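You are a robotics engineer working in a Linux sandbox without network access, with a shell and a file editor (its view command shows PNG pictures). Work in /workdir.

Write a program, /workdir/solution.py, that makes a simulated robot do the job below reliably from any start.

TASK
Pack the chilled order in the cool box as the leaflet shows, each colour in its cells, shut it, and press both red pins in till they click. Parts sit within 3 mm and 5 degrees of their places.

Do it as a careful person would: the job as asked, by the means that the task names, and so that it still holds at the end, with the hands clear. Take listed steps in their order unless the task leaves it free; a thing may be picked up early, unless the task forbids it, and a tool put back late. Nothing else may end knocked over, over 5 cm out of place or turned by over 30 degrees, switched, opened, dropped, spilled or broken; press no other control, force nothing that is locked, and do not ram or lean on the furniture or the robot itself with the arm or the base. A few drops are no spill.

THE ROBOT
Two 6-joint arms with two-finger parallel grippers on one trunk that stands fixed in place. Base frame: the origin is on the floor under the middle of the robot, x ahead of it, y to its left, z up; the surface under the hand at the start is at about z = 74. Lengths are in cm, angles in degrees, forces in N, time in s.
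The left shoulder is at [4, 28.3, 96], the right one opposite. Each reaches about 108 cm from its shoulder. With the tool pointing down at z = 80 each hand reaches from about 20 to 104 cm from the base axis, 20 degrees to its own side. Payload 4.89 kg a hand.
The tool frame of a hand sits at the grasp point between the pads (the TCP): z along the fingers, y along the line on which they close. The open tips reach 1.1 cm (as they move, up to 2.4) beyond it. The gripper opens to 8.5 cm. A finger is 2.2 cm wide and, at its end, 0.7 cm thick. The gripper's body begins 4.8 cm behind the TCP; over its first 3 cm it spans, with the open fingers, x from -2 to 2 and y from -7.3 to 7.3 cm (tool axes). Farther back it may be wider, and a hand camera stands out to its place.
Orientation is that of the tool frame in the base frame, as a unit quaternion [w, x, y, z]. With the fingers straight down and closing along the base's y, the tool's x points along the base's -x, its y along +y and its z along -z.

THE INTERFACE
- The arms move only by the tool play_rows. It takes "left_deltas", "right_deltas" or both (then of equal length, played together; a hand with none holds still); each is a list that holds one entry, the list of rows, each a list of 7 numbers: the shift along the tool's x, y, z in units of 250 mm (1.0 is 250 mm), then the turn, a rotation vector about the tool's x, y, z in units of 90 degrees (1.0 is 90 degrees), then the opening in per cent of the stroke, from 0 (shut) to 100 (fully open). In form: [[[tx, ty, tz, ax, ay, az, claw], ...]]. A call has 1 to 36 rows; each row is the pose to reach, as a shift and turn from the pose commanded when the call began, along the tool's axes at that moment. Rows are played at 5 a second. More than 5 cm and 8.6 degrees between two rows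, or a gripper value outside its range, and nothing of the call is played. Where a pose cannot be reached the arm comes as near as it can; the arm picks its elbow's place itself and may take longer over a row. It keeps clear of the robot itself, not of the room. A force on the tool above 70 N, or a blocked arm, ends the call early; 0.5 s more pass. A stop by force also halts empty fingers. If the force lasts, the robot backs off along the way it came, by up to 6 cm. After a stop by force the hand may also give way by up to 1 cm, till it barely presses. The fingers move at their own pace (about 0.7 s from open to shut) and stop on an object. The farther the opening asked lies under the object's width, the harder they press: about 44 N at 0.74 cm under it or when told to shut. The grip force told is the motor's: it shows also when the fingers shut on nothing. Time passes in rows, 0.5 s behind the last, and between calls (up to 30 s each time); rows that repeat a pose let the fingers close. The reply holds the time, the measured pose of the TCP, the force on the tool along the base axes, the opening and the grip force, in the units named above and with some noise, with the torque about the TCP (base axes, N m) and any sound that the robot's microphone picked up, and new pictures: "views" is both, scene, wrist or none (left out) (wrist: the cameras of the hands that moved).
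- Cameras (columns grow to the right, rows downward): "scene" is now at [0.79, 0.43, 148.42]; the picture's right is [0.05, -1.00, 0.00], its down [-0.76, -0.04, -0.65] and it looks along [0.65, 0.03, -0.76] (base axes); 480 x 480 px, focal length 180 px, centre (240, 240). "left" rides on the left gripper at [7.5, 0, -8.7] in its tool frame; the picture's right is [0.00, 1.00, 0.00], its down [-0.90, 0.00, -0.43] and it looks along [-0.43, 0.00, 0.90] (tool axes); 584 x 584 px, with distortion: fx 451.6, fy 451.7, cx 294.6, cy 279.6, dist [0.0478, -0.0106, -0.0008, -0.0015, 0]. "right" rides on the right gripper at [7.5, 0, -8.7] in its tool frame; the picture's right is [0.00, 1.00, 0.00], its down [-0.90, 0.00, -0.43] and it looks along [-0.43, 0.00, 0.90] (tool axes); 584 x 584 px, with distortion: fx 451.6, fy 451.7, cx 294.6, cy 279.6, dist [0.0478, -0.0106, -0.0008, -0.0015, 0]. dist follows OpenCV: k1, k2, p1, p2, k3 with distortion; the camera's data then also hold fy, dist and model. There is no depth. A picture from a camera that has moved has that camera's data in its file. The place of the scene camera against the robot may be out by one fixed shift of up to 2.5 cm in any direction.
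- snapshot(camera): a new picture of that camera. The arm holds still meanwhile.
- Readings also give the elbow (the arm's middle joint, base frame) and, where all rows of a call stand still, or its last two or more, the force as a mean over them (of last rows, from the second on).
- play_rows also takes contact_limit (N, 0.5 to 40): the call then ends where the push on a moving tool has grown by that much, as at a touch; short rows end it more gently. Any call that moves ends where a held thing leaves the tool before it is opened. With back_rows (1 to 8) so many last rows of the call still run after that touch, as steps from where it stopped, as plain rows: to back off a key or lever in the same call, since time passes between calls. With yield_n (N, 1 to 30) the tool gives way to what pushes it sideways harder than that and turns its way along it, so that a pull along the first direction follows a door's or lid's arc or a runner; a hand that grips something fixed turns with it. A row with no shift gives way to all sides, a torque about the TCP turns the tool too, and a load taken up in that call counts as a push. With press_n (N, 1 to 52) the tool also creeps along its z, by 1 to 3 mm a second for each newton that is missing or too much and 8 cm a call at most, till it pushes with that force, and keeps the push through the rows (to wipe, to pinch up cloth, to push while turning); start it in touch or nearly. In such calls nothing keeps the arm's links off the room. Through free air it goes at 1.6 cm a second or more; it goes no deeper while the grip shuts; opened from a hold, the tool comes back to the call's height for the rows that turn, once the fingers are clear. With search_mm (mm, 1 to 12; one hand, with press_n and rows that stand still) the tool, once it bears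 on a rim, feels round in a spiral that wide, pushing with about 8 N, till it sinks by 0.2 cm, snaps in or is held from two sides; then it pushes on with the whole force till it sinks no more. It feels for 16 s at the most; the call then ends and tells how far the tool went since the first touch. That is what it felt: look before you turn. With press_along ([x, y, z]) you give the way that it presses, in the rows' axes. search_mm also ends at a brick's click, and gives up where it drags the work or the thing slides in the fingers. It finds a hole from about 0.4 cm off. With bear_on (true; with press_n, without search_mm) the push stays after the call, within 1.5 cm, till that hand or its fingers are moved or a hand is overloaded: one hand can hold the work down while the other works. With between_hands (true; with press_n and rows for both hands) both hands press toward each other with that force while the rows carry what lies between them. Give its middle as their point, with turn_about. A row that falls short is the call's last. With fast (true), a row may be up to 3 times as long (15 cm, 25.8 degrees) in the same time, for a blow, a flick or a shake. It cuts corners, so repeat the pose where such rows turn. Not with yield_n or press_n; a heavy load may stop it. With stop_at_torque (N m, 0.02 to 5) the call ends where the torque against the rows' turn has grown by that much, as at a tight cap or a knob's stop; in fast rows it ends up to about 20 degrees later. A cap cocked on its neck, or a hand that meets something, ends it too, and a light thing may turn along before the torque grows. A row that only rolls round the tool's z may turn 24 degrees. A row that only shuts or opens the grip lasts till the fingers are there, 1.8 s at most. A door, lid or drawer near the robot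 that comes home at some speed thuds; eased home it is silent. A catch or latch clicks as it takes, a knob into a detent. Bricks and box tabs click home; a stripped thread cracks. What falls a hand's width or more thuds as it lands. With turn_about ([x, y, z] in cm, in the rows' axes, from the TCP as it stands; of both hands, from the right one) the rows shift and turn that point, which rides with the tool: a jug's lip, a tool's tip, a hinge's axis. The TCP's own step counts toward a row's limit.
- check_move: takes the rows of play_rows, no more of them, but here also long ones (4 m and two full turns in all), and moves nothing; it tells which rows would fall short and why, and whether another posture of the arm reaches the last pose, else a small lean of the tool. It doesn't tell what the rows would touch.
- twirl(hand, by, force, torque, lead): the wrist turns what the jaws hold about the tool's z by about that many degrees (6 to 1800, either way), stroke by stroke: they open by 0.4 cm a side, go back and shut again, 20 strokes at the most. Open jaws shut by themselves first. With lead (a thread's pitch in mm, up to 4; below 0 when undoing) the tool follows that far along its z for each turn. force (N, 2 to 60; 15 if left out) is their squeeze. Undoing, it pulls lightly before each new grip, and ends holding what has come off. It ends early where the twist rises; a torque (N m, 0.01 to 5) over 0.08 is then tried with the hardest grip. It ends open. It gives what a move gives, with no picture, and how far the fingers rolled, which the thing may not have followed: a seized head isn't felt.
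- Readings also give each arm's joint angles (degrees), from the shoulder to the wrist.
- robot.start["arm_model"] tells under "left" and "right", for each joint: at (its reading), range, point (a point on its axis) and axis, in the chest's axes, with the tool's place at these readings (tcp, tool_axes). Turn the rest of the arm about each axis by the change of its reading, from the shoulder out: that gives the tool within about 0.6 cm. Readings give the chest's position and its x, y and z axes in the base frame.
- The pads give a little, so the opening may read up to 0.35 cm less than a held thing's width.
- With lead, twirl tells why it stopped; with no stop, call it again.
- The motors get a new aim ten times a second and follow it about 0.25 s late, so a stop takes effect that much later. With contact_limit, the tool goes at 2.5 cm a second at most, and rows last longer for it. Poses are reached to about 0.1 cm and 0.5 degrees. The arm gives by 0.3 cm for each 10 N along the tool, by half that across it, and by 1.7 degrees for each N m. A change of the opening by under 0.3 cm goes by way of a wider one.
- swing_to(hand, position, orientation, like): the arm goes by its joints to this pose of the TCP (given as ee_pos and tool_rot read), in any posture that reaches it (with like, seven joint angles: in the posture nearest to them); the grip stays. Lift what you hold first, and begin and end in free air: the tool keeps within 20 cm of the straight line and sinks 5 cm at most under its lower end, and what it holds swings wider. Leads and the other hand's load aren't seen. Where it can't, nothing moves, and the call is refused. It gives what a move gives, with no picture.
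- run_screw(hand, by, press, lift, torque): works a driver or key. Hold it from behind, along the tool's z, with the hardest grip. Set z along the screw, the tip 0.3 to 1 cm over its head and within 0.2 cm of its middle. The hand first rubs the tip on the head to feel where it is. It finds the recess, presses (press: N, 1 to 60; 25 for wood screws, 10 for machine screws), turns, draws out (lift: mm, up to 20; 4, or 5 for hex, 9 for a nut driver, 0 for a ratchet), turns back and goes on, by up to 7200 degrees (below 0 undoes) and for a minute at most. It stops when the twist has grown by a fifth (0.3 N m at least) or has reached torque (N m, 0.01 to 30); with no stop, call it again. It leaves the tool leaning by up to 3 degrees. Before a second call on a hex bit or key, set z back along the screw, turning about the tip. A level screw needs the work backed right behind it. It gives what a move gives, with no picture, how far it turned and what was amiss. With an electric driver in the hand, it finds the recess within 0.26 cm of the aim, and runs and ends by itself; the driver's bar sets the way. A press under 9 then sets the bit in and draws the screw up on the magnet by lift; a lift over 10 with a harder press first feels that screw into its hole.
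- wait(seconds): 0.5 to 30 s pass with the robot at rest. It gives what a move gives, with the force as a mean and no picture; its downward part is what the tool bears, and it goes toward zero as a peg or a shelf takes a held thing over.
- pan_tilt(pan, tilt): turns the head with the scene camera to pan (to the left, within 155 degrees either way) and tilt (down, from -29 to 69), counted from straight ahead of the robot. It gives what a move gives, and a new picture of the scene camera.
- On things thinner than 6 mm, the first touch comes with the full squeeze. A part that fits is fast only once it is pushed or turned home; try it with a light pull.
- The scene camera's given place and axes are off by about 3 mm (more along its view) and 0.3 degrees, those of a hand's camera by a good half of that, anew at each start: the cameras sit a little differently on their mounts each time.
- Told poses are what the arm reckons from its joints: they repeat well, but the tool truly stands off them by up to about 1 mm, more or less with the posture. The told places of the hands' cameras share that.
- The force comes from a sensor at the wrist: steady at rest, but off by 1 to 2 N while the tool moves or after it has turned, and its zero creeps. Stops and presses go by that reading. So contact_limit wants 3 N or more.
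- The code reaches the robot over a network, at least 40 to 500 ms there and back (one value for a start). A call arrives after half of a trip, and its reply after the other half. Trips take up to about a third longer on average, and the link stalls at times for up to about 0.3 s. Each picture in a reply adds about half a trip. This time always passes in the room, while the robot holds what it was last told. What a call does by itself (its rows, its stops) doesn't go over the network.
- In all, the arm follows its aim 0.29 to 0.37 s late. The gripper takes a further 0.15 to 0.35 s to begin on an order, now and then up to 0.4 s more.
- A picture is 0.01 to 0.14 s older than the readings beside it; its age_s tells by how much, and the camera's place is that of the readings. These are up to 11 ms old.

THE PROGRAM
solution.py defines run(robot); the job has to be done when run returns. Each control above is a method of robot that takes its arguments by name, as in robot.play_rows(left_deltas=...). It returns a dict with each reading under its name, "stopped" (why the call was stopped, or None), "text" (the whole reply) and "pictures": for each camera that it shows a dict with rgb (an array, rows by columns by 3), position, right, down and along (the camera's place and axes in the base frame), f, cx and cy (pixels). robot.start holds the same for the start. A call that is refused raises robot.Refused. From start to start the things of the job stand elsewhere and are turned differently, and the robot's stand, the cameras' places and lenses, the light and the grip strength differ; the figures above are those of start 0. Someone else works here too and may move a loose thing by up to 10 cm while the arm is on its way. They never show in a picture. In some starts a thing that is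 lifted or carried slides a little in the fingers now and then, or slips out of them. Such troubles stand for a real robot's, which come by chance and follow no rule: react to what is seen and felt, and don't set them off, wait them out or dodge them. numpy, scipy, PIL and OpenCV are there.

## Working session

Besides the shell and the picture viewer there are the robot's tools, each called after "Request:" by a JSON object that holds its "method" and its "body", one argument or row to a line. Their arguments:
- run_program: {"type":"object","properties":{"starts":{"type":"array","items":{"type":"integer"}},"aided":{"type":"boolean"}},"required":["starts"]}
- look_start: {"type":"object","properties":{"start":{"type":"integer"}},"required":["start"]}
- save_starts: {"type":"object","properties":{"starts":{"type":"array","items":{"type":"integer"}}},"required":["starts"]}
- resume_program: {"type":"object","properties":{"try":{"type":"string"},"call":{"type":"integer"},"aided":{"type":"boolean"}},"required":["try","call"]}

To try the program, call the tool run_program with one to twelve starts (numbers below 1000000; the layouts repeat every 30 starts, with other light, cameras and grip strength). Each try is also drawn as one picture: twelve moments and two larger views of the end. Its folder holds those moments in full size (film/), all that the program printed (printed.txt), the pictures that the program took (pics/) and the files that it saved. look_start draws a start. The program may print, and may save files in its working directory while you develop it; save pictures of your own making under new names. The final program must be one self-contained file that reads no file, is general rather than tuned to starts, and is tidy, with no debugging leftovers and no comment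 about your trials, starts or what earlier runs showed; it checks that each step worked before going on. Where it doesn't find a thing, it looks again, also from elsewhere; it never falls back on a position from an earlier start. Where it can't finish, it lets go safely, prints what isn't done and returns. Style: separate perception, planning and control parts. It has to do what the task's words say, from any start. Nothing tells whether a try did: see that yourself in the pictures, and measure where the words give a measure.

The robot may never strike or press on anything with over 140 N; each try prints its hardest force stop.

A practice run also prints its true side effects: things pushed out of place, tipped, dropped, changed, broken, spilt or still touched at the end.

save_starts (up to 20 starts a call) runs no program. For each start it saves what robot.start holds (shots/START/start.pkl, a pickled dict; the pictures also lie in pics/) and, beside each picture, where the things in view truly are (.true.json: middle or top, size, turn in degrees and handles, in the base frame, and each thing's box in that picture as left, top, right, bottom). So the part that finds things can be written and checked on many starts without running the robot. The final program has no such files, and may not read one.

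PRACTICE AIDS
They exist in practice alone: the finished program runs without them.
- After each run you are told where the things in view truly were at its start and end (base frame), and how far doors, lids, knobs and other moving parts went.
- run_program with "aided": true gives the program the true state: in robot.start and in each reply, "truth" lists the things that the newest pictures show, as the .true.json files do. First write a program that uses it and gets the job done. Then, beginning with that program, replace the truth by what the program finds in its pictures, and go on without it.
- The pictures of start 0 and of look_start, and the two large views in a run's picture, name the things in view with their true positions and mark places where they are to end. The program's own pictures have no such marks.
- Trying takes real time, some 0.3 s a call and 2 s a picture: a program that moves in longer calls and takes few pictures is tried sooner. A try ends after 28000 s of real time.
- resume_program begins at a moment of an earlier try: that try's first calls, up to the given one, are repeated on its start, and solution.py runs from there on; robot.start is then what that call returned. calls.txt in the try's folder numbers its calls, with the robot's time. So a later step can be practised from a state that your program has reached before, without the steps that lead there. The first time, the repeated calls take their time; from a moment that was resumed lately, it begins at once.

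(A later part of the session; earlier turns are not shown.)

```bash
cd /workdir && cat src/30_perception.py
```

```text
# ======================================================================================
# Perception: pictures, edge fits, calibration and the search for parts
# ======================================================================================

# Typical log(red / green) and log(blue / green) of each tone under neutral light.
PALETTE = {"white": [(0.0, 0.0)], "mat": [(-0.3, 0.29)], "wood": [(0.2, -0.33)], "brown": [(0.33, -0.45)],
           "ice": [(-1.1, 0.5), (-0.58, 0.33)], "yellow": [(0.09, -0.72), (0.2, -1.1)],
           "orange": [(0.56, -1.25), (0.87, -1.2), (0.55, -0.8)], "red": [(1.45, -0.1), (1.1, -0.15)],
           "green": [(-0.95, -0.8), (-0.28, -1.1), (-0.33, -0.55)], "purple": [(0.95, 0.9), (1.05, 0.4), (0.6, 0.1)]}
TONES = [*PALETTE, "dark", "hole", "ground", "unseen"]
DARKNESS = 50.0
RESTING_SLACK, PROPPED_SLACK = (0.5, 0.5, 0.08, 0.3, 0.3, 10.0), (0.5, 0.5, 0.5, 10.0, 10.0, 10.0)
HALF_TURNS = [np.eye(4), turn("x", 180), turn("y", 180)]
SEARCH_ORDER = [LID, BROWN, YELLOW, ICE, CARROT, KALE, BEET, LOGGER, PIN]
LOOKS_LIKE = {"wood": ("wood", "brown"), "brown": ("wood", "brown"), "ice": ("ice", "mat"), "hole": ()}


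def tone_numbers(*tones):
    return [TONES.index(other) for tone in tones for other in LOOKS_LIKE.get(tone, (tone,))]


def is_tone(labels, *tones):
    return np.isin(np.arange(len(TONES)), tone_numbers(*tones))[labels]


def chroma(colours):
    logs = np.log(colours + 4.0)
    return logs[..., ::2] - logs[..., 1:2]


def told_pose(picture, tool=None):
    """The camera's pose. A hand's camera is placed by the tool's pose, so that it agrees with the fingers."""
    pose = shift(*picture["position"]) if tool is None else tool @ CAMERA_MOUNT
    axes = np.array([picture["right"], picture["down"], picture["along"]])
    pose[:3, :3] = Rotation.from_matrix(axes.T).as_matrix()
    return pose


class Camera:
    """What is learnt about one camera: its true seat against the told one, and its colour cast."""

    def __init__(self):
        self.correction = np.eye(4)
        self.cast = np.array([-0.09, 0.02])


class View:
    """One picture, freed of distortion. A hand's picture comes with its tool pose and finger opening."""

    def __init__(self, picture, camera, tool=None, opening=STROKE):
        self.camera, self.tool, self.opening = camera, tool, opening
        self.told = told_pose(picture, tool)
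        self.focal = np.array([picture["f"], picture.get("fy", picture["f"])])
        self.centre = np.array([picture["cx"], picture["cy"]])
        lens = np.array([[self.focal[0], 0, self.centre[0]], [0, self.focal[1], self.centre[1]], [0, 0, 1]])
        rgb = np.asarray(picture["rgb"], np.float32)
        self.size = rgb.shape[1::-1]
        maps = cv2.initUndistortRectifyMap(lens, np.array(picture.get("dist", np.zeros(5))), None, lens, self.size,
                                           cv2.CV_32FC1)
        self.image = cv2.remap(cv2.GaussianBlur(rgb, (0, 0), 0.8), *maps, cv2.INTER_LINEAR, borderValue=(-1e6,) * 3)
        self.clear = (self.image[..., 0] >= 0).astype(np.uint8)
        self.image = np.maximum(self.image, 0.0)
        if tool is not None:
            self.blank_hand()
        self.clear = cv2.erode(self.clear, np.ones((5, 5)), borderValue=0)

    @property
    def pose(self):
        return self.told @ self.camera.correction

    @property
    def eye(self):
        return self.pose[:3, 3]

    @cached_property
    def labels(self):
        """The number of each pixel's tone."""
        tint = chroma(self.image) - self.camera.cast.astype(np.float32)
        labels, nearest = np.zeros(self.clear.shape, np.uint8), np.full(self.clear.shape, np.inf, np.float32)
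        for number, samples in enumerate(PALETTE.values()):
            for red, blue in samples:
                apart = (tint[..., 0] - red) ** 2 + (tint[..., 1] - blue) ** 2
                labels[apart < nearest] = number
                nearest = np.minimum(nearest, apart)
        labels[(np.linalg.norm(tint, axis=-1) < 0.3) & (self.image[..., 1] < DARKNESS)] = TONES.index("dark")
        labels[self.clear == 0] = TONES.index("unseen")
        return labels

    def project(self, points, pose=None):
        """The pixels at which points (... x 3) are seen, from the camera's pose or from another one."""
        pose = self.pose if pose is None else pose
        local = (points - pose[:3, 3]) @ pose[:3, :3]
        return local[..., :2] / np.maximum(local[..., 2:], 0.05) * self.focal + self.centre

    def spot(self, pixel, heights):
        """The points at the given heights that are seen at a pixel."""
        sight = self.pose[:3, :3] @ (*((pixel - self.centre) / self.focal), 1.0)
        return self.eye + np.multiply.outer((heights - self.eye[2]) / sight[2], sight)

    def lookup(self, plane, pixels):
        """The values of a picture plane at the pixels; those outside count as on its border."""
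        column, row = np.moveaxis(np.clip(np.rint(pixels), 0, np.subtract(self.size, 1)).astype(int), -1, 0)
        return plane[row, column]

    def outline(self, *clouds, margin=0):
        """Which pixels show the convex hull of one of the clouds of points."""
        plane = np.zeros(self.size[::-1], np.uint8)
        for points in clouds:
            ahead = points[(points - self.eye) @ self.pose[:3, 2] > 0.5]
            if len(ahead) > 2:
                cv2.fillConvexPoly(plane, cv2.convexHull(np.rint(self.project(ahead)).astype(np.int32)), 1)
        return cv2.dilate(plane, np.ones((2 * margin + 1,) * 2)) > 0

    def blank_hand(self):
        half, tip = self.opening / 2, fingertip(self.opening)
        for s in (-1, 1):
            pad = product(both(1.15), (s * (half - 0.05), s * (half + 0.8)), (tip + 0.05, tip - 4.0))
            back = product(both(0.8), (s * half, s * (half + 1.4)), (tip - 0.8, tip - 4.0))
            links = [(x, s * y, z) for x in both(2.0) for y, z in (
                (half, tip - 4.2), (half + 0.8, tip - 3.6), (half + 3.6, tip - 4.3), (0.4, -6.2), (7.5, -8.0))]
            self.clear[self.outline(*[apply(self.tool, list(points)) for points in (pad, back, links)])] = 0


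def visible_edges(view, body, screens):
    """Points on those outlines and creases of the body that the view shows, with their directions and lengths."""
    rows = body.shape.edge_samples
    sight = unit(apply(inverse(body.pose), [view.eye]) - rows[:, :3])
    first, second = (np.sum(rows[:, k:k + 3] * sight, axis=1) > 0 for k in (6, 9))
    crease = np.sum(rows[:, 6:9] * rows[:, 9:12], axis=1) < 0.6
    rows = rows[(first != second) | (first & crease)]
    rows = rows[view.lookup(view.clear, view.project(apply(body.pose, rows[:, :3]))) > 0]
    for screen in (body, *screens):
        rows = rows[~screen.hides(apply(body.pose, rows[:, :3]), view.eye)]
    return rows[:, :3], rows[:, 3:6], rows[:, 12]


def match_edges(view, body, screens, reach):
    """Pairs points on the body's edges with edges in the picture up to reach pixels away.

    Returns the points (in the body's frame), the pixels found, their normals and weights, and the weight of
    all points that should have shown an edge."""
    points, directions, lengths = visible_edges(view, body, screens)
    if len(points) < 3:
        return np.zeros((0, 3)), np.zeros((0, 2)), np.zeros((0, 2)), np.zeros(0), 0.0
    pixels = view.project(apply(body.pose, points))
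    run = view.project(apply(body.pose, points + lengths[:, None] * directions)) - pixels
    weights = np.minimum(np.linalg.norm(run, axis=1) / 5, 1.0)
    along = unit(run)
    normals = along[:, ::-1] * (-1, 1)
    step, local = 0.5, min(reach, 3.5)
    offsets = np.arange(-np.ceil(reach + 3), np.ceil(reach + 3) + step / 2, step)
    lines = pixels[:, None] + offsets[:, None] * normals[:, None]
    profile = sum(cv2.remap(view.image, (lines + k * along[:, None]).astype(np.float32), None, cv2.INTER_LINEAR)
                  for k in (-1.5, 0.0, 1.5)) / 3
    strength = np.linalg.norm(np.gradient(profile, step, axis=1) / np.sqrt(profile + 20.0), axis=-1)
    strength *= view.lookup(view.clear, lines)
    expected = np.zeros(len(points))
    if reach > local:
        grid = np.arange(-np.ceil(reach), reach + 1)
        shifts = np.array([d for d in product(grid, grid) if np.hypot(*d) <= reach])
        slots = np.rint((normals @ shifts.T - offsets[0]) / step).astype(int)
        votes = weights @ np.take_along_axis(np.tanh(strength / 1.5), slots, axis=1)
        expected = normals @ shifts[np.argmax(votes * (1 - 0.1 * np.sum(shifts ** 2, axis=1) / reach ** 2))]
    before, middle, after = strength[:, :-2], strength[:, 1:-1], strength[:, 2:]
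    apart = (offsets[1:-1] - expected[:, None]) / local
    peaks = (middle >= before) & (middle > after) & (before * after > 0) & (middle > 0.3) & (np.abs(apart) <= 1)
    best = np.arange(len(points)), np.argmax(peaks * np.sqrt(middle) * np.exp(-apart ** 2), axis=1)
    bend = np.maximum(2 * middle[best] - before[best] - after[best], 1e-6)
    found = pixels + (offsets[1:-1][best[1]] + step * (after[best] - before[best]) / (2 * bend))[:, None] * normals
    good = peaks[best]
    return points[good], found[good], normals[good], weights[good], weights.sum()


def fit_edges(views, body, slack, screens=(), reach=0.6, pivot=None, camera_slack=np.zeros(6)):
    """Moves the body until its edges lie on those in the views, which may be up to reach cm off.

    slack tells how far it may shift (cm) and turn (degrees) along the axes of the pivot, and camera_slack
    the same for the views' camera, whose correction is then changed too.
    Returns the new pose and the share of its edges that the views confirm."""
    pivot = shift(*body.middle) if pivot is None else pivot
    scale = np.r_[slack, camera_slack] * np.tile(np.repeat([1.0, np.pi / 180], 3), 2)
    free = np.eye(12)[scale > 0] * scale
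    first_correction = views[0].camera.correction

    def unpack(x):
        steps = x @ free
        return pivot @ twist(steps[:6]) @ inverse(pivot) @ body.pose, twist(steps[6:])

    def misfit(x, matches):
        pose, change = unpack(x)
        return np.concatenate([np.sum((view.project(apply(pose, points), seat @ change) - found) * normals, axis=1)
                               for view, seat, (points, found, normals, _, _) in zip(views, seats, matches)])

    seats = [view.pose for view in views]
    screens = [[screen for screen in screens if screen.may_hide(body, view.eye)] for view in views]
    x = np.zeros(len(free))
    for narrowing in (1.0, 0.4, 0.0, 0.0):
        placed = Body(body.shape, unpack(x)[0])
        matches = [match_edges(view, placed, in_front,
                               max(2.5, narrowing * reach * view.focal[0] / np.linalg.norm(placed.middle - view.eye)))
                   for view, in_front in zip(views, screens)]
        weights = np.concatenate([match[3] for match in matches])
        first = misfit(x, matches)
        slopes = np.stack([(misfit(x + 1e-3 * e, matches) - first) / 1e-3 for e in np.eye(len(x))], axis=1)
        step = np.zeros(len(x))
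        for tolerance in (30.0, 4.0, 2.0, 1.0, 0.7, 0.7)[0 if narrowing else 2:]:
            trust = 0.3 * weights / (1 + ((first + slopes @ step) / tolerance) ** 2)
            step = -np.linalg.solve((slopes.T * trust) @ slopes + np.eye(len(x)), (slopes.T * trust) @ first + x)
        x += step
        if np.any(camera_slack):
            views[0].camera.correction = first_correction @ unpack(x)[1]
    confirmed = weights[np.abs(misfit(x, matches)) < 1.2].sum()
    return unpack(x)[0], confirmed / max(sum(match[4] for match in matches), 1.0)


def agreement(views, labels, shape, poses, tone):
    """How the shape, at each of the poses, agrees with the views' labels.

    Returns a score, the area that shows in the main tone and the area where bare ground shows instead;
    each view counts up to 1."""
    places, normals, tones = shape.patches
    worth = np.full((len(TONES), len(TONES)), -0.15)
    worth[:, TONES.index("ground")] = -1.0
    worth[:, TONES.index("unseen")] = 0.0
    for own in np.unique(tones):
        worth[TONES.index(own), tone_numbers(own)] = 1.0
    expected = np.array([TONES.index(own) for own in tones])
    points, normals = apply(poses, places - 0.1 * normals), normals @ np.swapaxes(poses[:, :3, :3], 1, 2)
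    totals = np.zeros((3, len(poses)))
    for view, plane in zip(views, labels):
        facing = np.maximum(np.einsum("hpk,hk->hp", normals, unit(view.eye - points[:, 0])), 0.0)
        value = worth[expected, view.lookup(plane, view.project(points))]
        totals += np.sum(facing * [value, (value == 1.0) & (tones == tone), value == -1.0], axis=-1) / (len(places) / 4)
    return totals


@dataclass(frozen=True)
class Sighting:
    """A supposed pose of a part, with the share of its edges that show and a score, which is 0 if it is not there."""
    pose: np.ndarray = None
    confirmed: float = 0.0
    score: float = 0.0


class Search:
    """Looks for parts in a set of views. What the known bodies account for is left out of them."""

    def __init__(self, scene, views, known):
        self.scene, self.views, self.known = scene, views, []
        self.labels = [view.labels.copy() for view in views]
        self.chance = np.random.default_rng(0)
        for body in known:
            self.account_for(body)
        for view, labels in zip(views, self.labels):
            table, board = (view.outline(scene.spread(xs, ys, z)) for xs, ys, z in (
                (TABLE_X, TABLE_Y, TABLE_Z), (BOARD_X, BOARD_Y, BOARD_Z)))
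            labels[(board | ~table) & is_tone(labels, "mat") | ~board & is_tone(labels, "wood")] = TONES.index("ground")

    def account_for(self, body):
        self.known.append(body)
        for tone in {piece.tone for piece in body.shape.pieces}:
            clouds = [apply(body.pose, piece.corners) for piece in body.shape.pieces if piece.tone == tone]
            for view, labels in zip(self.views, self.labels):
                cover = view.outline(*clouds, margin=2)
                labels[cover] = np.where(is_tone(labels[cover], tone, "dark"), TONES.index("unseen"), labels[cover])

    def showing(self, point):
        """The views in which a point lies well inside the picture, with their labels."""
        pairs = [(view, labels) for view, labels in zip(self.views, self.labels)
                 if np.all(np.abs(view.project(point) / view.size - 0.5) < 0.55)]
        return [view for view, _ in pairs], [labels for _, labels in pairs]

    def evidence(self, part):
        return agreement(*self.showing(part.middle), part.shape, part.pose[None], part.kind.tone)[:, 0]

    def judge(self, kind, rivals, slack):
        """Refines supposed poses by the edges and returns the best sighting among them."""
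        sightings = [Sighting()]
        for part in (Part(kind, pose) for pose in rivals):
            views, labels = self.showing(part.middle)
            if views:
                pose, confirmed = fit_edges(views, part, slack, self.known)
                score, shown, bare = agreement(views, labels, kind.shape, pose[None], kind.tone)[:, 0]
                if self.scene.on_table(part.middle) and shown > 0.2 and bare < 0.7 * shown and confirmed > 0.45:
                    sightings.append(Sighting(pose, confirmed, max(score, 0.01) * confirmed))
        return max(sightings, key=lambda sighting: sighting.score)

    def blobs(self, kind):
        """Yields views and pixels where the kind's tone shows on the table unaccounted for, thickest first."""
        tried = [np.uint8(~view.outline(self.scene.spread(TABLE_X, TABLE_Y, 78.0))) for view in self.views]
        for _ in range(12):
            best = 0.12 * np.median(kind.shape.high - kind.shape.low), None, None, 0
            for number, (view, labels, done) in enumerate(zip(self.views, self.labels, tried)):
                mask = cv2.morphologyEx((labels == TONES.index(kind.tone)).astype(np.uint8), cv2.MORPH_CLOSE, np.ones((3, 3)))
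                _, depth, _, pixel = cv2.minMaxLoc(cv2.distanceTransform(mask, cv2.DIST_L2, 3) * (done == 0))
                thickness = depth * (view.eye[2] - 78.0) / view.focal[0]
                if thickness > best[0]:
                    best = thickness, number, pixel, depth
            _, number, pixel, depth = best
            if number is None:
                return
            cv2.circle(tried[number], pixel, int(2 * depth), 1, -1)
            yield self.views[number], np.array(pixel, float)

    def resting_guesses(self, kind, view, pixel):
        """Poses on the table or the board in which the part would cover the pixel, in groups of like ones."""
        places, _, tones = kind.shape.patches
        anchors = 0.7 * places[tones == kind.tone][:14] + 0.3 * kind.shape.middle
        for rest, surface in product(kind.rests, (TABLE_Z, BOARD_Z)):
            level = kind.resting(rest, 0.0, 0.0, 0.0, surface)
            for headings in [[0.0]] if kind.is_round and abs(rest[2, 2]) == 1 else np.arange(0, 360, 15).reshape(-1, 3):
                poses = np.repeat(turn("z", np.array(headings)) @ level, len(anchors), axis=0)
                offsets = apply(poses[::len(anchors)], anchors).reshape(-1, 3)
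                poses[:, :3, 3] += view.spot(pixel, offsets[:, 2]) - offsets
                poses = poses[self.scene.may_bear(apply(poses, [kind.shape.middle])[:, 0], surface)]
                if len(poses):
                    yield poses

    def propped_guesses(self, kind, view, pixel, count=12000):
        """Poses of any tilt and height in which the part would cover the pixel, in groups."""
        spots = view.spot(pixel, np.arange(TABLE_Z, 90.0, 0.2))
        odds = 8.0 ** sum(other.lookup(is_tone(labels, kind.tone), other.project(spots))
                          for other, labels in zip(*self.showing(spots[20])))
        places, _, tones = kind.shape.patches
        poses = twist(np.pad(Rotation.random(count, self.chance).as_rotvec(), ((0, 0), (3, 0))))
        anchors = self.chance.choice(places[tones == kind.tone], (count, 1))
        poses[:, :3, 3] = self.chance.choice(spots, count, p=odds / odds.sum()) - apply(poses, anchors)[:, 0]
        return np.array_split(poses, 20)

    def climb(self, kind, poses, views, labels, slack):
        """The pose near the given ones that agrees best with the views, and its score."""
        stride = np.where(np.greater(slack, 0.4), np.repeat([kind.shape.radius / 7, np.radians(10)], 3), 0.0)
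        for spread in np.linspace(1.0, 0.0, np.count_nonzero(stride) ** 2 // 3 + 1):
            scores = agreement(views, labels, kind.shape, poses, kind.tone)[0]
            best = poses[np.argmax(scores)]
            steps = self.chance.normal(size=(60, 6)) * stride * spread * np.arange(60).clip(0, 1)[:, None]
            poses = about(Part(kind, best).middle, twist(steps)) @ best
        return best, scores.max()

    def peaks(self, kind, groups, point, slack):
        """The rival poses that come out best from groups of guesses about a point."""
        views, labels = self.showing(point)
        groups = sorted(groups, key=lambda poses: -agreement(views, labels, kind.shape, poses, kind.tone)[0].max())
        peaks = sorted((self.climb(kind, poses, views, labels, slack) for poses in groups[:6]), key=lambda peak: -peak[1])
        return [pose for pose, height in peaks if height > max(0.1, 0.75 * peaks[0][1])]

    def identify(self, kind, view, pixel):
        """The sighting that best explains a blob. A part is taken to rest on the level unless it clearly does not."""
        point = view.spot(pixel, 78.0)
        rivals = self.peaks(kind, self.resting_guesses(kind, view, pixel), point, RESTING_SLACK)
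        resting = self.judge(kind, rivals, RESTING_SLACK)
        if resting.confirmed > 0.85 or len(self.showing(point)[0]) < 2:
            return resting
        rivals = rivals[:2] + self.peaks(kind, self.propped_guesses(kind, view, pixel), point, PROPPED_SLACK)[:3]
        flips = about(kind.shape.middle, np.array(HALF_TURNS))
        propped = self.judge(kind, [pose @ flip for pose in rivals for flip in flips], PROPPED_SLACK)
        return propped if propped.confirmed > max(0.65, resting.confirmed + 0.08) else resting

    def sightings(self, kind, hints):
        """Yields what is seen at the hinted poses, if beyond doubt, and then at each blob of the kind's tone."""
        for pose in hints:
            sighting = self.judge(kind, [pose], RESTING_SLACK)
            if sighting.confirmed > 0.75:
                yield sighting
        for view, pixel in self.blobs(kind):
            yield self.identify(kind, view, pixel)

    def find(self, kind, count, hints=()):
        """Up to so many more parts of the kind; hints are poses worth trying first."""
        found = []
        for sighting in self.sightings(kind, hints):
            if sighting.score > 0:
                found.append(Part(kind, sighting.pose))
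                self.account_for(found[-1])
                if len(found) == count:
                    break
        return found


def locate_station(view):
    """The station's rough pose, from the colours of board, table, box and leaflet, and the share that fits."""
    level = Scene(np.eye(4))
    ground = level.spread(TABLE_X, TABLE_Y, TABLE_Z, 40)
    ground[:, 2] = [level.surface(point) for point in ground]
    marks = {"wood": ground[ground[:, 2] == TABLE_Z], "mat": ground[ground[:, 2] == BOARD_Z],
             "white": np.vstack([places[normals[:, 2] > 0.3].repeat(3, axis=0)
                                 for places, normals, _ in (BOX.patches, LEAFLET_STAND.patches)])}
    pose, share = shift(75.0), 0.0
    for span, step in ((30.0, 2.0), (3.0, 0.5)):
        offsets = np.arange(-span, span + step / 2, step)
        poses = np.array([pose @ shift(x, y) for x, y in product(offsets, offsets)])
        fitting = sum(view.lookup(is_tone(view.labels, tone), view.project(apply(poses, points))).sum(axis=1)
                      for tone, points in marks.items())
        pose, share = poses[np.argmax(fitting)], fitting.max() / sum(map(len, marks.values()))
    return pose, share


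def locate_box(view, station):
    """The station's pose from one close view of the box, given a rough one, and the share of edges that fit."""
    pose, confirmed = max((fit_edges([view], Body(BOX, station @ shift(x, y)), (2.0, 2.0, 0.5, 0.0, 0.0, 1.0), reach=2.0)
                           for x, y in product((-2.0, 0.0, 2.0), repeat=2)), key=lambda result: result[1])
    return moved(pose, -pose[2, 3] * UP), confirmed


def calibrate(views, station):
    """Sets the correction and colour cast of a hand's camera from its views of the empty box.

    Returns the station's pose as that hand finds it, and the share of the box's edges that fit."""
    camera, results = views[0].camera, []
    for depth in (0.0, 0.3, -0.3):
        camera.correction, pose = shift(z=depth), station
        for reach in (1.2, 0.5):
            pose, confirmed = fit_edges(views, Body(BOX, pose), (1.0, 1.0, 0.03, 0.0, 0.0, 0.5), reach=reach,
                                        camera_slack=(0.15, 0.15, 0.2, 0.25, 0.25, 0.25))
        results.append((confirmed, pose, camera.correction))
    confirmed, pose, camera.correction = max(results, key=lambda result: result[0])
    rim = apply(pose, list(product(both(7.6), np.linspace(-10, 10, 20), [RIM_Z])))
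    colours = [view.lookup(view.image, pixels)[view.lookup(view.clear, pixels) > 0]
               for view in views for pixels in [view.project(rim)]]
    if confirmed > 0.7:
        camera.cast = np.median(chroma(np.vstack(colours)), axis=0)
    return pose, confirmed


def update_parts(scene, views):
    """Checks the loose parts against new views, forgets those that are gone and looks for all that are missing."""
    search = Search(scene, views, scene.bodies(ON_TABLE) + [part for part in scene.parts if part.packed])
    doubtful = []
    for part in [part for part in scene.parts if not part.packed]:
        _, shown, bare = search.evidence(part)
        if bare > 0.15 + 0.4 * shown:
            doubtful.append((part, bare > 0.2 + shown))
            scene.parts.remove(part)
        else:
            search.account_for(part)
    for kind in SEARCH_ORDER:
        missing = scene.missing(kind)
        hints = [part.pose for part, _ in doubtful if part.kind is kind]
        hints += [scene.station @ pose for pose in SOCKETS.get(kind, ())]
        found = search.find(kind, missing, hints) if missing else []
        scene.parts += found
        unrefuted = [part for part, refuted in doubtful if part.kind is kind and not refuted]
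        scene.parts += unrefuted[:missing - len(found)]


def measure_part(scene, part, views):
    """The part's pose from close views, or None if they do not show it about where it is thought to be."""
    pose, confirmed = fit_edges(views, part, (0.3, 0.3, 0.08, 0.5, 0.5, 5.0), scene.screens(part))
    _, shown, bare = Search(scene, views, scene.screens(part)).evidence(Part(part.kind, pose))
    return pose if confirmed > 0.45 and bare < 0.1 + 0.4 * shown else None


def is_seated(scene, part, views):
    """Whether the views show a part sitting in its place."""
    pose, confirmed = fit_edges(views, part, (0.3, 0.3, 0.3, 3.0, 3.0, 3.0), scene.screens(part), 0.5)
    found = Part(part.kind, pose)
    return confirmed > 0.55 and np.linalg.norm(found.middle - part.middle) < 0.45 and found.tilt < 5.0


def measure_load(view, kind, grip, in_hand, turned):
    """The pose of a held part in the tool frame, or None if the view does not show it in the fingers.

    It may have slid down, and also sideways if the hand has turned it over by so many degrees."""
    pads = view.tool @ shift(z=fingertip(grip.width) - grip.depth)
    across = unit(np.cross(view.tool[:3, 1], UP))
    pads[:3, :3] = np.transpose([across, np.cross(UP, across), UP])
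    slack = (0.08 + 0.3 * np.sin(np.radians(min(turned, 90.0))), 0.03, 0.3, 2.0 if kind is PIN else 0.3, 2.0 + turned / 30, 0.3)
    slides = np.array([0.0, 0.4, 0.8, 1.2])
    fits = [fit_edges([view], Body(kind.shape, moved(view.tool @ in_hand, -slide * UP)), slack, reach=0.4, pivot=pads)
            for slide in slides]
    pose, confirmed = fits[np.argmax([confirmed for _, confirmed in fits] - slides / 10)]
    return inverse(view.tool) @ pose if confirmed > 0.4 else None


def measure_landmark(scene, view, landmark, held):
    """By how much the landmark stands off its supposed pose for the hand that has this view, as a motion."""
    screens = [body for body in scene.screens() if body.shape is not landmark.shape] + [held]
    pose, confirmed = fit_edges([view], landmark, (0.12, 0.12, 0.04, 0.0, 0.0, 0.25), screens, 0.3)
    return pose @ inverse(landmark.pose) if confirmed > 0.6 else np.eye(4)
```

```bash
cd /workdir && cat src/40_planning.py src/50_control.py
```

```text
# ======================================================================================
# Planning: clearance, routes, viewpoints, grasps and the moves that bring a part to its place
# ======================================================================================

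PARKED = {"left": np.array([-22.0, -18.0, 108.0, 90.0, 90.0, 0.0]), "right": np.array([0.0, -25.0, 112.0, 87.0, 90.0, 0.0])}
WIDE_PLAY, CLOSE_PLAY = 1.3, 0.6        # how much wider than the part the fingers are opened
STANDOFF = 3.0                          # the last stretch down to a part, or to the table, is upright
LAST_BIT = 0.3                          # a part may slide down this far into its place by itself
LEANS = np.arange(-135, 136, 7.5)       # of the hand against a part's axis, about the line on which it closes
SPINS = np.arange(0, 360, 15)
MOVE_COST = 3.0                         # of one more move, against the costs of awkward holds


class Trouble(Exception):
    """A step that did not work out."""


@dataclass(frozen=True)
class Load:
    """A part in the fingers, with its pose in the tool frame."""
    kind: Kind
    grip: Grip
    in_hand: np.ndarray

    @property
    def skin(self):
        return apply(self.in_hand, self.kind.shape.skin)


@dataclass(frozen=True)
class Move:
    """A part is taken by one hand and set down at the target, which may be one of the leaflet's places."""
    part: Part
    side: str
    load: Load
    target: np.ndarray
    place: int | None

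    @property
    def grasp(self):
        return self.part.pose @ inverse(self.load.in_hand)


def clearance(side, joints, opening, bodies, load=None, other=None):
    """The smallest gap, up to 3 cm, between the arm (with its load) and the bodies, for each posture."""
    gaps = np.full(len(joints), -np.inf)
    possible = ~np.isnan(joints[:, 0])
    if not possible.any():
        return gaps
    tools = arm_frames(side, joints[possible])[3]
    balls = hand_balls(round(opening, 1))
    if load is not None:
        balls = np.vstack([balls, np.pad(load.skin, ((0, 0), (0, 1)))])
    links, link_radii = link_balls(side, joints[possible])
    centres = np.concatenate([apply(tools, balls[:, :3]), links], axis=1)
    radii = np.r_[balls[:, 3], link_radii]

    def gap_to(mine, theirs, their_radii):
        apart = np.linalg.norm(centres[:, mine, None] - theirs[..., None, :, :], axis=-1)
        return (apart - radii[mine, None] - their_radii).min(axis=(1, 2))

    big = np.flatnonzero(radii > 0.9)
    gap = np.minimum(3.0, gap_to(big[big < len(balls)], links[:, 10:], link_radii[10:]))
    if other is not None:
        gap = np.minimum(gap, gap_to(big, *other))
    flat, flat_radii = centres.reshape(-1, 3), np.tile(radii, len(centres))
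    lows, highs = (flat - flat_radii[:, None] - 3.0).T.copy(), (flat + flat_radii[:, None] + 3.0).T.copy()
    for body in bodies:
        low, high = body.bounds
        near = np.flatnonzero(np.all((lows < high[:, None]) & (highs > low[:, None]), axis=0))
        if len(near):
            np.minimum.at(gap, near // len(radii), body.distance(flat[near], flat_radii[near]))
    gaps[possible] = gap
    return gaps


def arm_balls(side, joints):
    """The whole arm as balls, for the other arm to keep away from."""
    centres, radii = link_balls(side, joints)
    hand = apply(arm_frames(side, joints)[3], [(0, 0, -4), (0, 0, -13)])
    return np.vstack([centres, hand]), np.r_[radii, 11.0, 11.0]


def opposite(side):
    return "left" if side == "right" else "right"


def sweep(side, start, end):
    """Postures on the straight way in joint space, one row of motion apart."""
    tools = arm_frames(side, np.linspace(start, end, 13))[3]
    travel = np.linalg.norm(np.diff(tools[:, :3, 3], axis=0), axis=1).max() * 12
    rotation = np.degrees(Rotation.from_matrix(inverse(tools[:-1])[:, :3, :3] @ tools[1:, :3, :3]).magnitude()).max() * 12
    return np.linspace(start, end, int(max(travel / 4.4, rotation / 7.8)) + 2)[1:]


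def lifted(side, tool, rises):
    """The pose raised by each amount, and drawn in toward the shoulder as far as the arm's reach demands.

    Those that the arm cannot reach even so are left out."""
    inward = unit((shoulder(side) - tool[:3, 3]) * (1, 1, 0))
    options = np.tile(tool, (len(rises), 9, 1, 1))
    options[..., :3, 3] += np.multiply.outer(rises, UP + np.outer(np.linspace(0, 1, 9), inward))
    reachable = ~np.isnan(arm_joints(side, options)[..., 0])
    return options[np.arange(len(rises)), reachable.argmax(axis=1)][reachable.any(axis=1)]


def strain(joints):
    """A cost for postures near a stretched elbow, a folded wrist or the end of the hand's roll."""
    return (np.maximum(0.0, 40.0 - joints[..., 2]) / 12 + np.maximum(0.0, np.abs(joints[..., 4] - 90.0) - 45.0) / 15
            + np.abs(joints[..., 5]) / 400 + np.maximum(0.0, np.abs(joints[..., 5]) - 155.0) / 5)


@lru_cache(maxsize=None)
def grip_frames(kind):
    """The tool's poses in the part's frame for each grip, lean and spin."""
    return np.array([shift(z=grip.height) @ turn("z", SPINS) @ turn("y", LEANS)[:, None] @ POINTING_DOWN
                     @ shift(z=grip.depth - fingertip(grip.width)) for grip in kind.grips])


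def upright_rise(scene, kind, pose):
    """How far a part must go straight up from the pose before it is free."""
    return kind.entry + 1.5 if scene.at_box(pose) or kind is PIN else STANDOFF


class Holds:
    """The cost of each way (side, grip, lean, spin) in which a hand can hold the part at one pose."""

    def __init__(self, planner, part, place=None):
        self.planner, self.part, self.place = planner, part, place
        kind, scene = part.kind, planner.scene
        self.tools = part.pose @ grip_frames(kind)
        self.cost = np.full((len(SIDES), *self.tools.shape[:3]), np.inf)
        self.checked = set()
        held = part if place is None else Part(kind, moved(part.pose, LAST_BIT * UP))
        bodies = scene.obstacles(part) + [held]
        slant = angle_between(self.tools[..., :3, 2], -UP)
        sensible = (np.abs(self.tools[..., 2, 1]) < 0.2) & (slant < 91.0)
        if place is not None:
            sensible &= slant < kind.lean_limit + 1
        for (s, side), (g, grip) in product(enumerate(SIDES), enumerate(kind.grips)):
            usable = sensible[g] & np.isin(SPINS, grip.spins or SPINS)
            tools = held.pose @ grip_frames(kind)[g][usable]
            gaps = planner.gaps(side, tools, grip.width + CLOSE_PLAY, bodies)
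            free = gaps > 0.05
            gaps[free] = np.minimum(gaps[free], planner.gaps(side, tools[free], grip.width, bodies[:-1]))
            cost = (slant[g][usable] / 35) ** 2 + strain(arm_joints(side, tools)) + g / 4
            cost += 4 * np.maximum(0.0, 0.4 - gaps)
            if not scene.at_box(part.pose):
                cost[free] += planner.gaps(side, tools[free], grip.width + WIDE_PLAY, bodies[:-1]) < 0.1
            self.cost[s, g][usable] = np.where(gaps > 0.05, cost, np.inf)

    def best_spin(self, key):
        """The cheapest spin for a side, grip and lean, or None if it proves to have no way out and is struck."""
        spin = np.argmin(self.cost[key])
        if (key, spin) not in self.checked:
            self.checked.add((key, spin))
            side, grip = list(SIDES)[key[0]], self.part.kind.grips[key[1]]
            load = Load(self.part.kind, grip, inverse(grip_frames(self.part.kind)[key[1:]][spin]))
            tool = self.tools[key[1:]][spin]
            if any(self.planner.way_out(side, tool, grip.width + CLOSE_PLAY, carried, self.part) is None
                   for carried in (load, None)):
                self.cost[key][spin] = np.inf
                return None
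        return spin

    def move_to(self, other):
        """The cheapest move from this pose to the other one, or None if a hold had to be struck."""
        totals = self.cost.min(axis=-1) + other.cost.min(axis=-1)
        key = np.unravel_index(np.argmin(totals), totals.shape)
        spins = self.best_spin(key), other.best_spin(key)
        if None in spins:
            return None
        kind = self.part.kind
        load = Load(kind, kind.grips[key[1]], inverse(grip_frames(kind)[key[1:]][spins[0]]))
        return Move(self.part, list(SIDES)[key[0]], load, other.tools[key[1:]][spins[1]] @ load.in_hand, other.place)


def cheapest_chain(sources, stopovers, places):
    """The first move and the cost of the cheapest chain of moves from a source, by stopovers, to a place."""
    nodes = sources + stopovers + places
    while True:
        costs = np.array([node.cost.min(axis=-1).ravel() for node in nodes])
        links = np.array([(row + costs).min(axis=1) for row in costs]) + MOVE_COST
        links[:, :len(sources)] = links[len(nodes) - len(places):] = np.inf
        totals, previous, _ = dijkstra(links, indices=range(len(sources)), min_only=True, return_predecessors=True)
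        chain = [len(nodes) - len(places) + np.argmin(totals[-len(places):])]
        if np.isinf(totals[chain[0]]):
            return None, np.inf
        while previous[chain[0]] >= 0:
            chain.insert(0, previous[chain[0]])
        moves = list(takewhile(bool, (nodes[a].move_to(nodes[b]) for a, b in zip(chain, chain[1:]))))
        if len(moves) == len(chain) - 1:
            return moves[0], totals[chain[-1]]


class Planner:
    """Plans for one arm at a time; the other one is taken to be parked."""

    def __init__(self, scene):
        self.scene = scene

    def gaps(self, side, tools, opening, bodies, load=None):
        parked = arm_balls(opposite(side), PARKED[opposite(side)])
        return clearance(side, arm_joints(side, tools), opening, bodies, load, parked)

    def transit_bodies(self, without=None):
        return self.scene.obstacles(without) + self.scene.bodies([CLUTTER])

    def route(self, side, start, end, opening, other, load=None, without=None):
        """Tool poses that lead from one posture to another above everything on the table."""
        bodies = self.transit_bodies(without)
        nodes = [start, end]
        for joints in (start, end):
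            nodes += list(arm_joints(side, lifted(side, arm_frames(side, joints)[3], [-4.0, 5.0, 12.0, 20.0])))
        nodes += [np.array([pan, 10.0, 85.0, 95.0, 90.0, roll])
                  for pan in {start[0], end[0], 15.0} for roll in {start[5], end[5]}]
        margin = min(1.2, clearance(side, np.array([start, end]), opening, bodies, load, other).min() - 0.2)
        queue, settled = [(0, (0,))], set()
        while queue:
            queue.sort()
            rows, way = queue.pop(0)
            if way[-1] in settled:
                continue
            if len(way) > 1:
                stretch = sweep(side, nodes[way[-2]], nodes[way[-1]])
                if clearance(side, stretch, opening, bodies, load, other).min() < margin:
                    continue
            if way[-1] == 1:
                return arm_frames(side, np.vstack([sweep(side, nodes[a], nodes[b]) for a, b in zip(way, way[1:])]))[3]
            settled.add(way[-1])
            queue += [(rows + 1 + len(sweep(side, nodes[way[-1]], nodes[k])), way + (k,))
                      for k in range(len(nodes)) if k not in settled]
        raise Trouble(f"the {side} arm has no free way")

    def opening(self, side, tool, grip, part):
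        """How far to open the fingers around a part: wide where there is room for it."""
        wide = grip.width + WIDE_PLAY
        roomy = self.gaps(side, straight(moved(tool, STANDOFF * UP), tool, 0.7), wide, self.scene.obstacles(part)).min() > 0.1
        return wide if roomy and not self.scene.at_box(part.pose) else grip.width + CLOSE_PLAY

    def way_out(self, side, tool, opening, load=None, without=None):
        """The two corners of the way from a low pose up to where the hand can travel freely, or None."""
        rise = STANDOFF if load is None else upright_rise(self.scene, load.kind, tool @ load.in_hand)
        corner = moved(tool, rise * UP)
        tops = lifted(side, corner, np.arange(0.0, 20.0))
        free = np.flatnonzero(self.gaps(side, tops, opening, self.transit_bodies(without), load) > 1.0)
        if not len(free):
            return None
        bodies = self.scene.obstacles(without)
        if min(self.gaps(side, straight(tool, corner, 0.7), opening, bodies).min(),
               self.gaps(side, straight(corner, tops[free[0]], 1.0), opening, bodies, load).min()) < 0.05:
            return None
        return corner, tops[free[0]]

    def viewpoint(self, side, target, distance, like, avoid=()):
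        """A tool pose whose camera sees the target from that distance, turned as nearly as may be like a given one.

        Lines of sight to avoid may be listed. Returns None if there is no such pose."""
        headings, leans, extra = np.array(list(product(range(-180, 180, 10), range(-20, 51, 10), (-3, 0, 5)))).T
        tools = turn("z", headings) @ turn("y", -leans) @ POINTING_DOWN
        sight = (tools @ CAMERA_MOUNT)[:, :3, :3] @ (0.0, -np.sin(np.radians(8)), np.cos(np.radians(8)))
        eyes = target - (distance + extra)[:, None] * sight
        tools[:, :3, 3] = eyes - tools[:, :3, :3] @ CAMERA_MOUNT[:3, 3]
        cost = np.degrees(Rotation.from_matrix(like[:3, :3].T @ tools[:, :3, :3]).magnitude()) / 30
        cost += np.abs(leans) / 25 + np.abs(extra) / 4 + strain(arm_joints(side, tools)) / 2
        for line in avoid:
            cost += np.maximum(0.0, 30.0 - angle_between(sight, line)) / 5
        order = np.argsort(cost)[:np.isfinite(cost).sum()]
        screens = [body for body in self.scene.obstacles() if body.distance(np.array([target]))[0] > 0.5]
        for batch in np.array_split(order, len(order) // 20 + 1):
            for k, gap in zip(batch, self.gaps(side, tools[batch], STROKE, self.transit_bodies())):
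                if gap > 1.5 and not any(body.hides(np.array([target]), eyes[k])[0] for body in screens):
                    return tools[k]
        return None

    def free_spots(self, kind, count):
        """Roomy, level places on the table for a part of the kind, the handiest first."""
        scene, radius = self.scene, kind.shape.radius
        spots = scene.spread((TABLE_X[0] + 9, 0.0), (-45.0, 45.0), 77.5, 30)
        room = np.min([body.distance(spots, far=25.0) for body in scene.obstacles()
                       if body.shape not in (TABLE, BOARD)], axis=0) - radius
        cost = np.maximum(0.0, 5.0 - room) / 2 + np.abs(spots[:, 1] + 8.0) / 25 + np.abs(spots[:, 0] - 58.0) / 15
        cost[(room < 1.0) | (np.abs(scene.off_board(spots)) < radius)] = np.inf
        chosen = []
        while len(chosen) < count and np.isfinite(cost.min()):
            chosen.append(spots[np.argmin(cost)])
            cost[np.linalg.norm(spots - chosen[-1], axis=1) < 12.0] = np.inf
        return chosen

    def stopovers(self, kind, standing):
        """The ways, standing or lying, in which a part may be set down to be taken anew."""
        scene = self.scene
        if standing and kind in SOCKETS:
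            parts = [Part(kind, scene.station @ pose) for pose in SOCKETS[kind]]
            return [part for part in parts if all(other.distance(part.middle[None])[0] > 1.0 for other in scene.parts)]
        yaws = range(0, 360, 45) if not standing else [0] if kind.is_round else range(0, 180, 45)
        return [Part(kind, kind.resting(rest, *spot[:2], yaw, scene.surface(spot)))
                for spot in self.free_spots(kind, 5 if standing else 3)
                for rest in kind.rests if (rest is UPRIGHT) == standing for yaw in yaws]

    def next_move(self, kind):
        """The move that best brings a part of the kind toward an empty place, if need be by way of stopovers."""
        parts = [part for part in self.scene.parts if part.kind is kind and not part.packed]
        sources = [Holds(self, part) for part in parts]
        places = [Holds(self, Part(kind, pose), number) for number, pose in self.scene.open_places(kind).items()]
        move, cost = cheapest_chain(sources, [], places)
        stopovers = []
        for moves, standing in ((2, True), (4, False)):
            if cost > moves * MOVE_COST + 2:
                stopovers += [Holds(self, part) for part in self.stopovers(kind, standing)]
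                move, cost = cheapest_chain(sources, stopovers, places)
        return move or self.clearing_move(parts, stopovers, places)

    def move_aside(self, side, load):
        """A move that sets a held part down out of the way, standing if it can be."""
        for standing in (True, False):
            parts = [Part(load.kind, spot.pose @ turn("z", spin)) for spot in self.stopovers(load.kind, standing)
                     for spin in (SPINS if load.kind.is_round else (0, 180))]
            tools = np.array([part.pose @ inverse(load.in_hand) for part in parts]).reshape(-1, 4, 4)
            cost = angle_between(tools[:, :3, 2], -UP) / 35 + strain(arm_joints(side, tools))
            cost[~(self.gaps(side, tools, load.grip.width + CLOSE_PLAY, self.scene.obstacles()) > 0.05)] = np.inf
            for k in np.argsort(cost)[:np.isfinite(cost).sum()]:
                if self.way_out(side, tools[k], load.grip.width + CLOSE_PLAY, load):
                    return Move(parts[k], side, load, parts[k].pose, None)
        raise Trouble(f"there is no place to set the {load.kind.name} down")

    def press_pose(self, pin):
        """The hand, and its pose, whose shut fingers best rest on a pin's head."""
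        tools = moved(pin.pose, (PIN.shape.high[2] + fingertip(0.0)) * UP) @ turn("z", SPINS) @ POINTING_DOWN
        bodies = self.scene.obstacles(pin)
        cost = np.array([np.where(gaps > 0.3, strain(arm_joints(side, tools)) - gaps, np.inf) for side in SIDES
                         for gaps in [self.gaps(side, moved(tools, -PIN_TRAVEL * UP), 0.0, bodies)]])
        if np.isinf(cost.min()):
            raise Trouble("no hand can get at a pin")
        side, spin = np.unravel_index(np.argmin(cost), cost.shape)
        return list(SIDES)[side], tools[spin]

    def clearing_move(self, parts, stopovers, places):
        """A move that takes away a loose neighbour which keeps the hands from the parts."""
        def apart(other):
            return min(other.distance(part.middle[None], far=30.0)[0] for part in parts)

        neighbours = sorted((other for other in self.scene.parts
                             if not other.packed and other not in parts and apart(other) < 14.0), key=apart)
        for count, other in enumerate(neighbours, 1):
            cleared = Planner(self.scene.without(neighbours[:count]))
            if cheapest_chain([Holds(cleared, part) for part in parts], stopovers, places)[0]:
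                for standing in (True, False):
                    away = [Holds(self, spot) for spot in self.stopovers(other.kind, standing) if apart(spot) > 15.0]
                    move = cheapest_chain([Holds(self, other)], [], away)[0] if away else None
                    if move:
                        return move
        raise Trouble(f"no hand can get at the {parts[0].kind.name}")


# ======================================================================================
# Control: one arm with its gripper and camera
# ======================================================================================

MOST_ROWS = 36
TOUCH, FIRM, CLICK_PUSH = 5.0, 11.0, 38.0       # pushes that end a descent, seat a part, and press a pin home
SEATED = 0.6                                    # how much higher than reckoned a part may rest and yet be down


class Arm:
    """Moves one arm and keeps its latest readings."""

    def __init__(self, robot, side):
        self.robot, self.side = robot, side
        self.opening = STROKE   # as asked for
        self.load = None
        self.camera = Camera()
        self.read(robot.start)

    @property
    def spread(self):
        """How far apart the fingers are, or soon will be."""
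        return self.opening if self.load is None else self.load.grip.width

    def read(self, reply):
        w, x, y, z = reply[f"{self.side}_tool_rot"]
        self.tool = shift(*reply[f"{self.side}_ee_pos"])
        self.tool[:3, :3] = Rotation.from_quat([x, y, z, w]).as_matrix()
        self.joints = np.delete(reply[f"{self.side}_joint angles"], 2)
        self.force = np.array(reply[f"{self.side}_contact_force"])
        self.width = reply[f"{self.side}_grip_width"]
        self.reply = reply

    def play(self, poses, look=False, **options):
        """Plays the tool poses as rows. Returns whether a touch that was asked for ended them."""
        batches = np.array_split(poses, -(-len(poses) // MOST_ROWS))
        for batch in batches:
            steps = [step_of(inverse(self.tool) @ pose) for pose in batch]
            rows = [[*map(float, step[:3] / 25), *map(float, step[3:] / (np.pi / 2)), 100 * self.opening / STROKE]
                    for step in steps]
            if look and batch is batches[-1]:
                options["views"] = "wrist"
            try:
                self.read(self.robot.play_rows(**{f"{self.side}_deltas": [rows]}, **options))
            except self.robot.Refused as refusal:
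                raise Trouble(f"the {self.side} arm refused to move: {refusal}")
            if self.load is not None and self.opening == 0.0 and self.width < self.load.grip.width / 2:
                name, self.load = self.load.kind.name, None
                raise Trouble(f"the {name} slipped out of the fingers")
            stopped = self.reply["stopped"]
            if stopped and ("as much as was asked" in stopped or "search_mm" in options):
                return True
            if stopped:
                raise Trouble(f"the {self.side} arm stopped: {stopped}")
        return False

    def follow(self, poses, look=False):
        """Plays poses that lead through free air."""
        self.play([*poses, *[poses[-1]] * (1 + look)], look)
        if np.linalg.norm(self.tool[:3, 3] - poses[-1][:3, 3]) > 1.0:
            raise Trouble(f"the {self.side} arm fell short")

    def glide(self, *corners, spacing=2.0, look=False):
        """Goes straight from corner to corner."""
        self.follow(np.vstack([straight(a, b, spacing) for a, b in zip((self.tool, *corners), corners)]), look)

    def feel(self, start, end, spacing, limit=TOUCH):
        """Goes slowly along a line. Returns whether the tool touched something on the way."""
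        return self.play([*straight(self.tool, start), *straight(start, end, spacing)], contact_limit=limit)

    def sink(self, height, limit, spacing=0.25):
        """Goes straight down toward a height. Returns whether the tool touched something on the way."""
        return self.feel(self.tool, at_height(self.tool, height), spacing, limit)

    def set_fingers(self, opening):
        self.opening = opening
        self.play([self.tool] * 3)

    def view(self):
        """The picture that came with the last move, or else a new one."""
        pictures = self.reply.pop("pictures", None) or {}
        if self.side not in pictures:
            pictures = self.robot.snapshot(camera=self.side)["pictures"]
        return View(pictures[self.side], self.camera, self.tool, self.width)

    def push(self, height):
        """Presses straight down toward a height and lets up again. Returns how low the tool got and what was heard."""
        self.sink(height, CLICK_PUSH, 0.15)
        lowest, heard = self.tool[2, 3], self.reply.get("heard") or ""
        self.play(straight(self.tool, moved(self.tool, STANDOFF * UP), 1.0))
        return lowest, heard

    def insert(self, tool, firmly):
        """Lowers the load into its place, feeling around for it if need be. Returns whether it went down."""
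        height = tool[2, 3]
        self.feel(at_height(tool, self.tool[2, 3]), at_height(tool, height - 0.9), 0.25)
        if self.tool[2, 3] > height + SEATED:
            self.sink(height - 0.9, FIRM)
        if self.tool[2, 3] > height + SEATED:
            self.play([self.tool] * 3, press_n=FIRM, search_mm=3.0, press_along=(-UP @ self.tool[:3, :3]).tolist())
        elif firmly:
            self.sink(self.tool[2, 3] - 0.8, FIRM)
        return abs(self.tool[2, 3] - height) < SEATED
```

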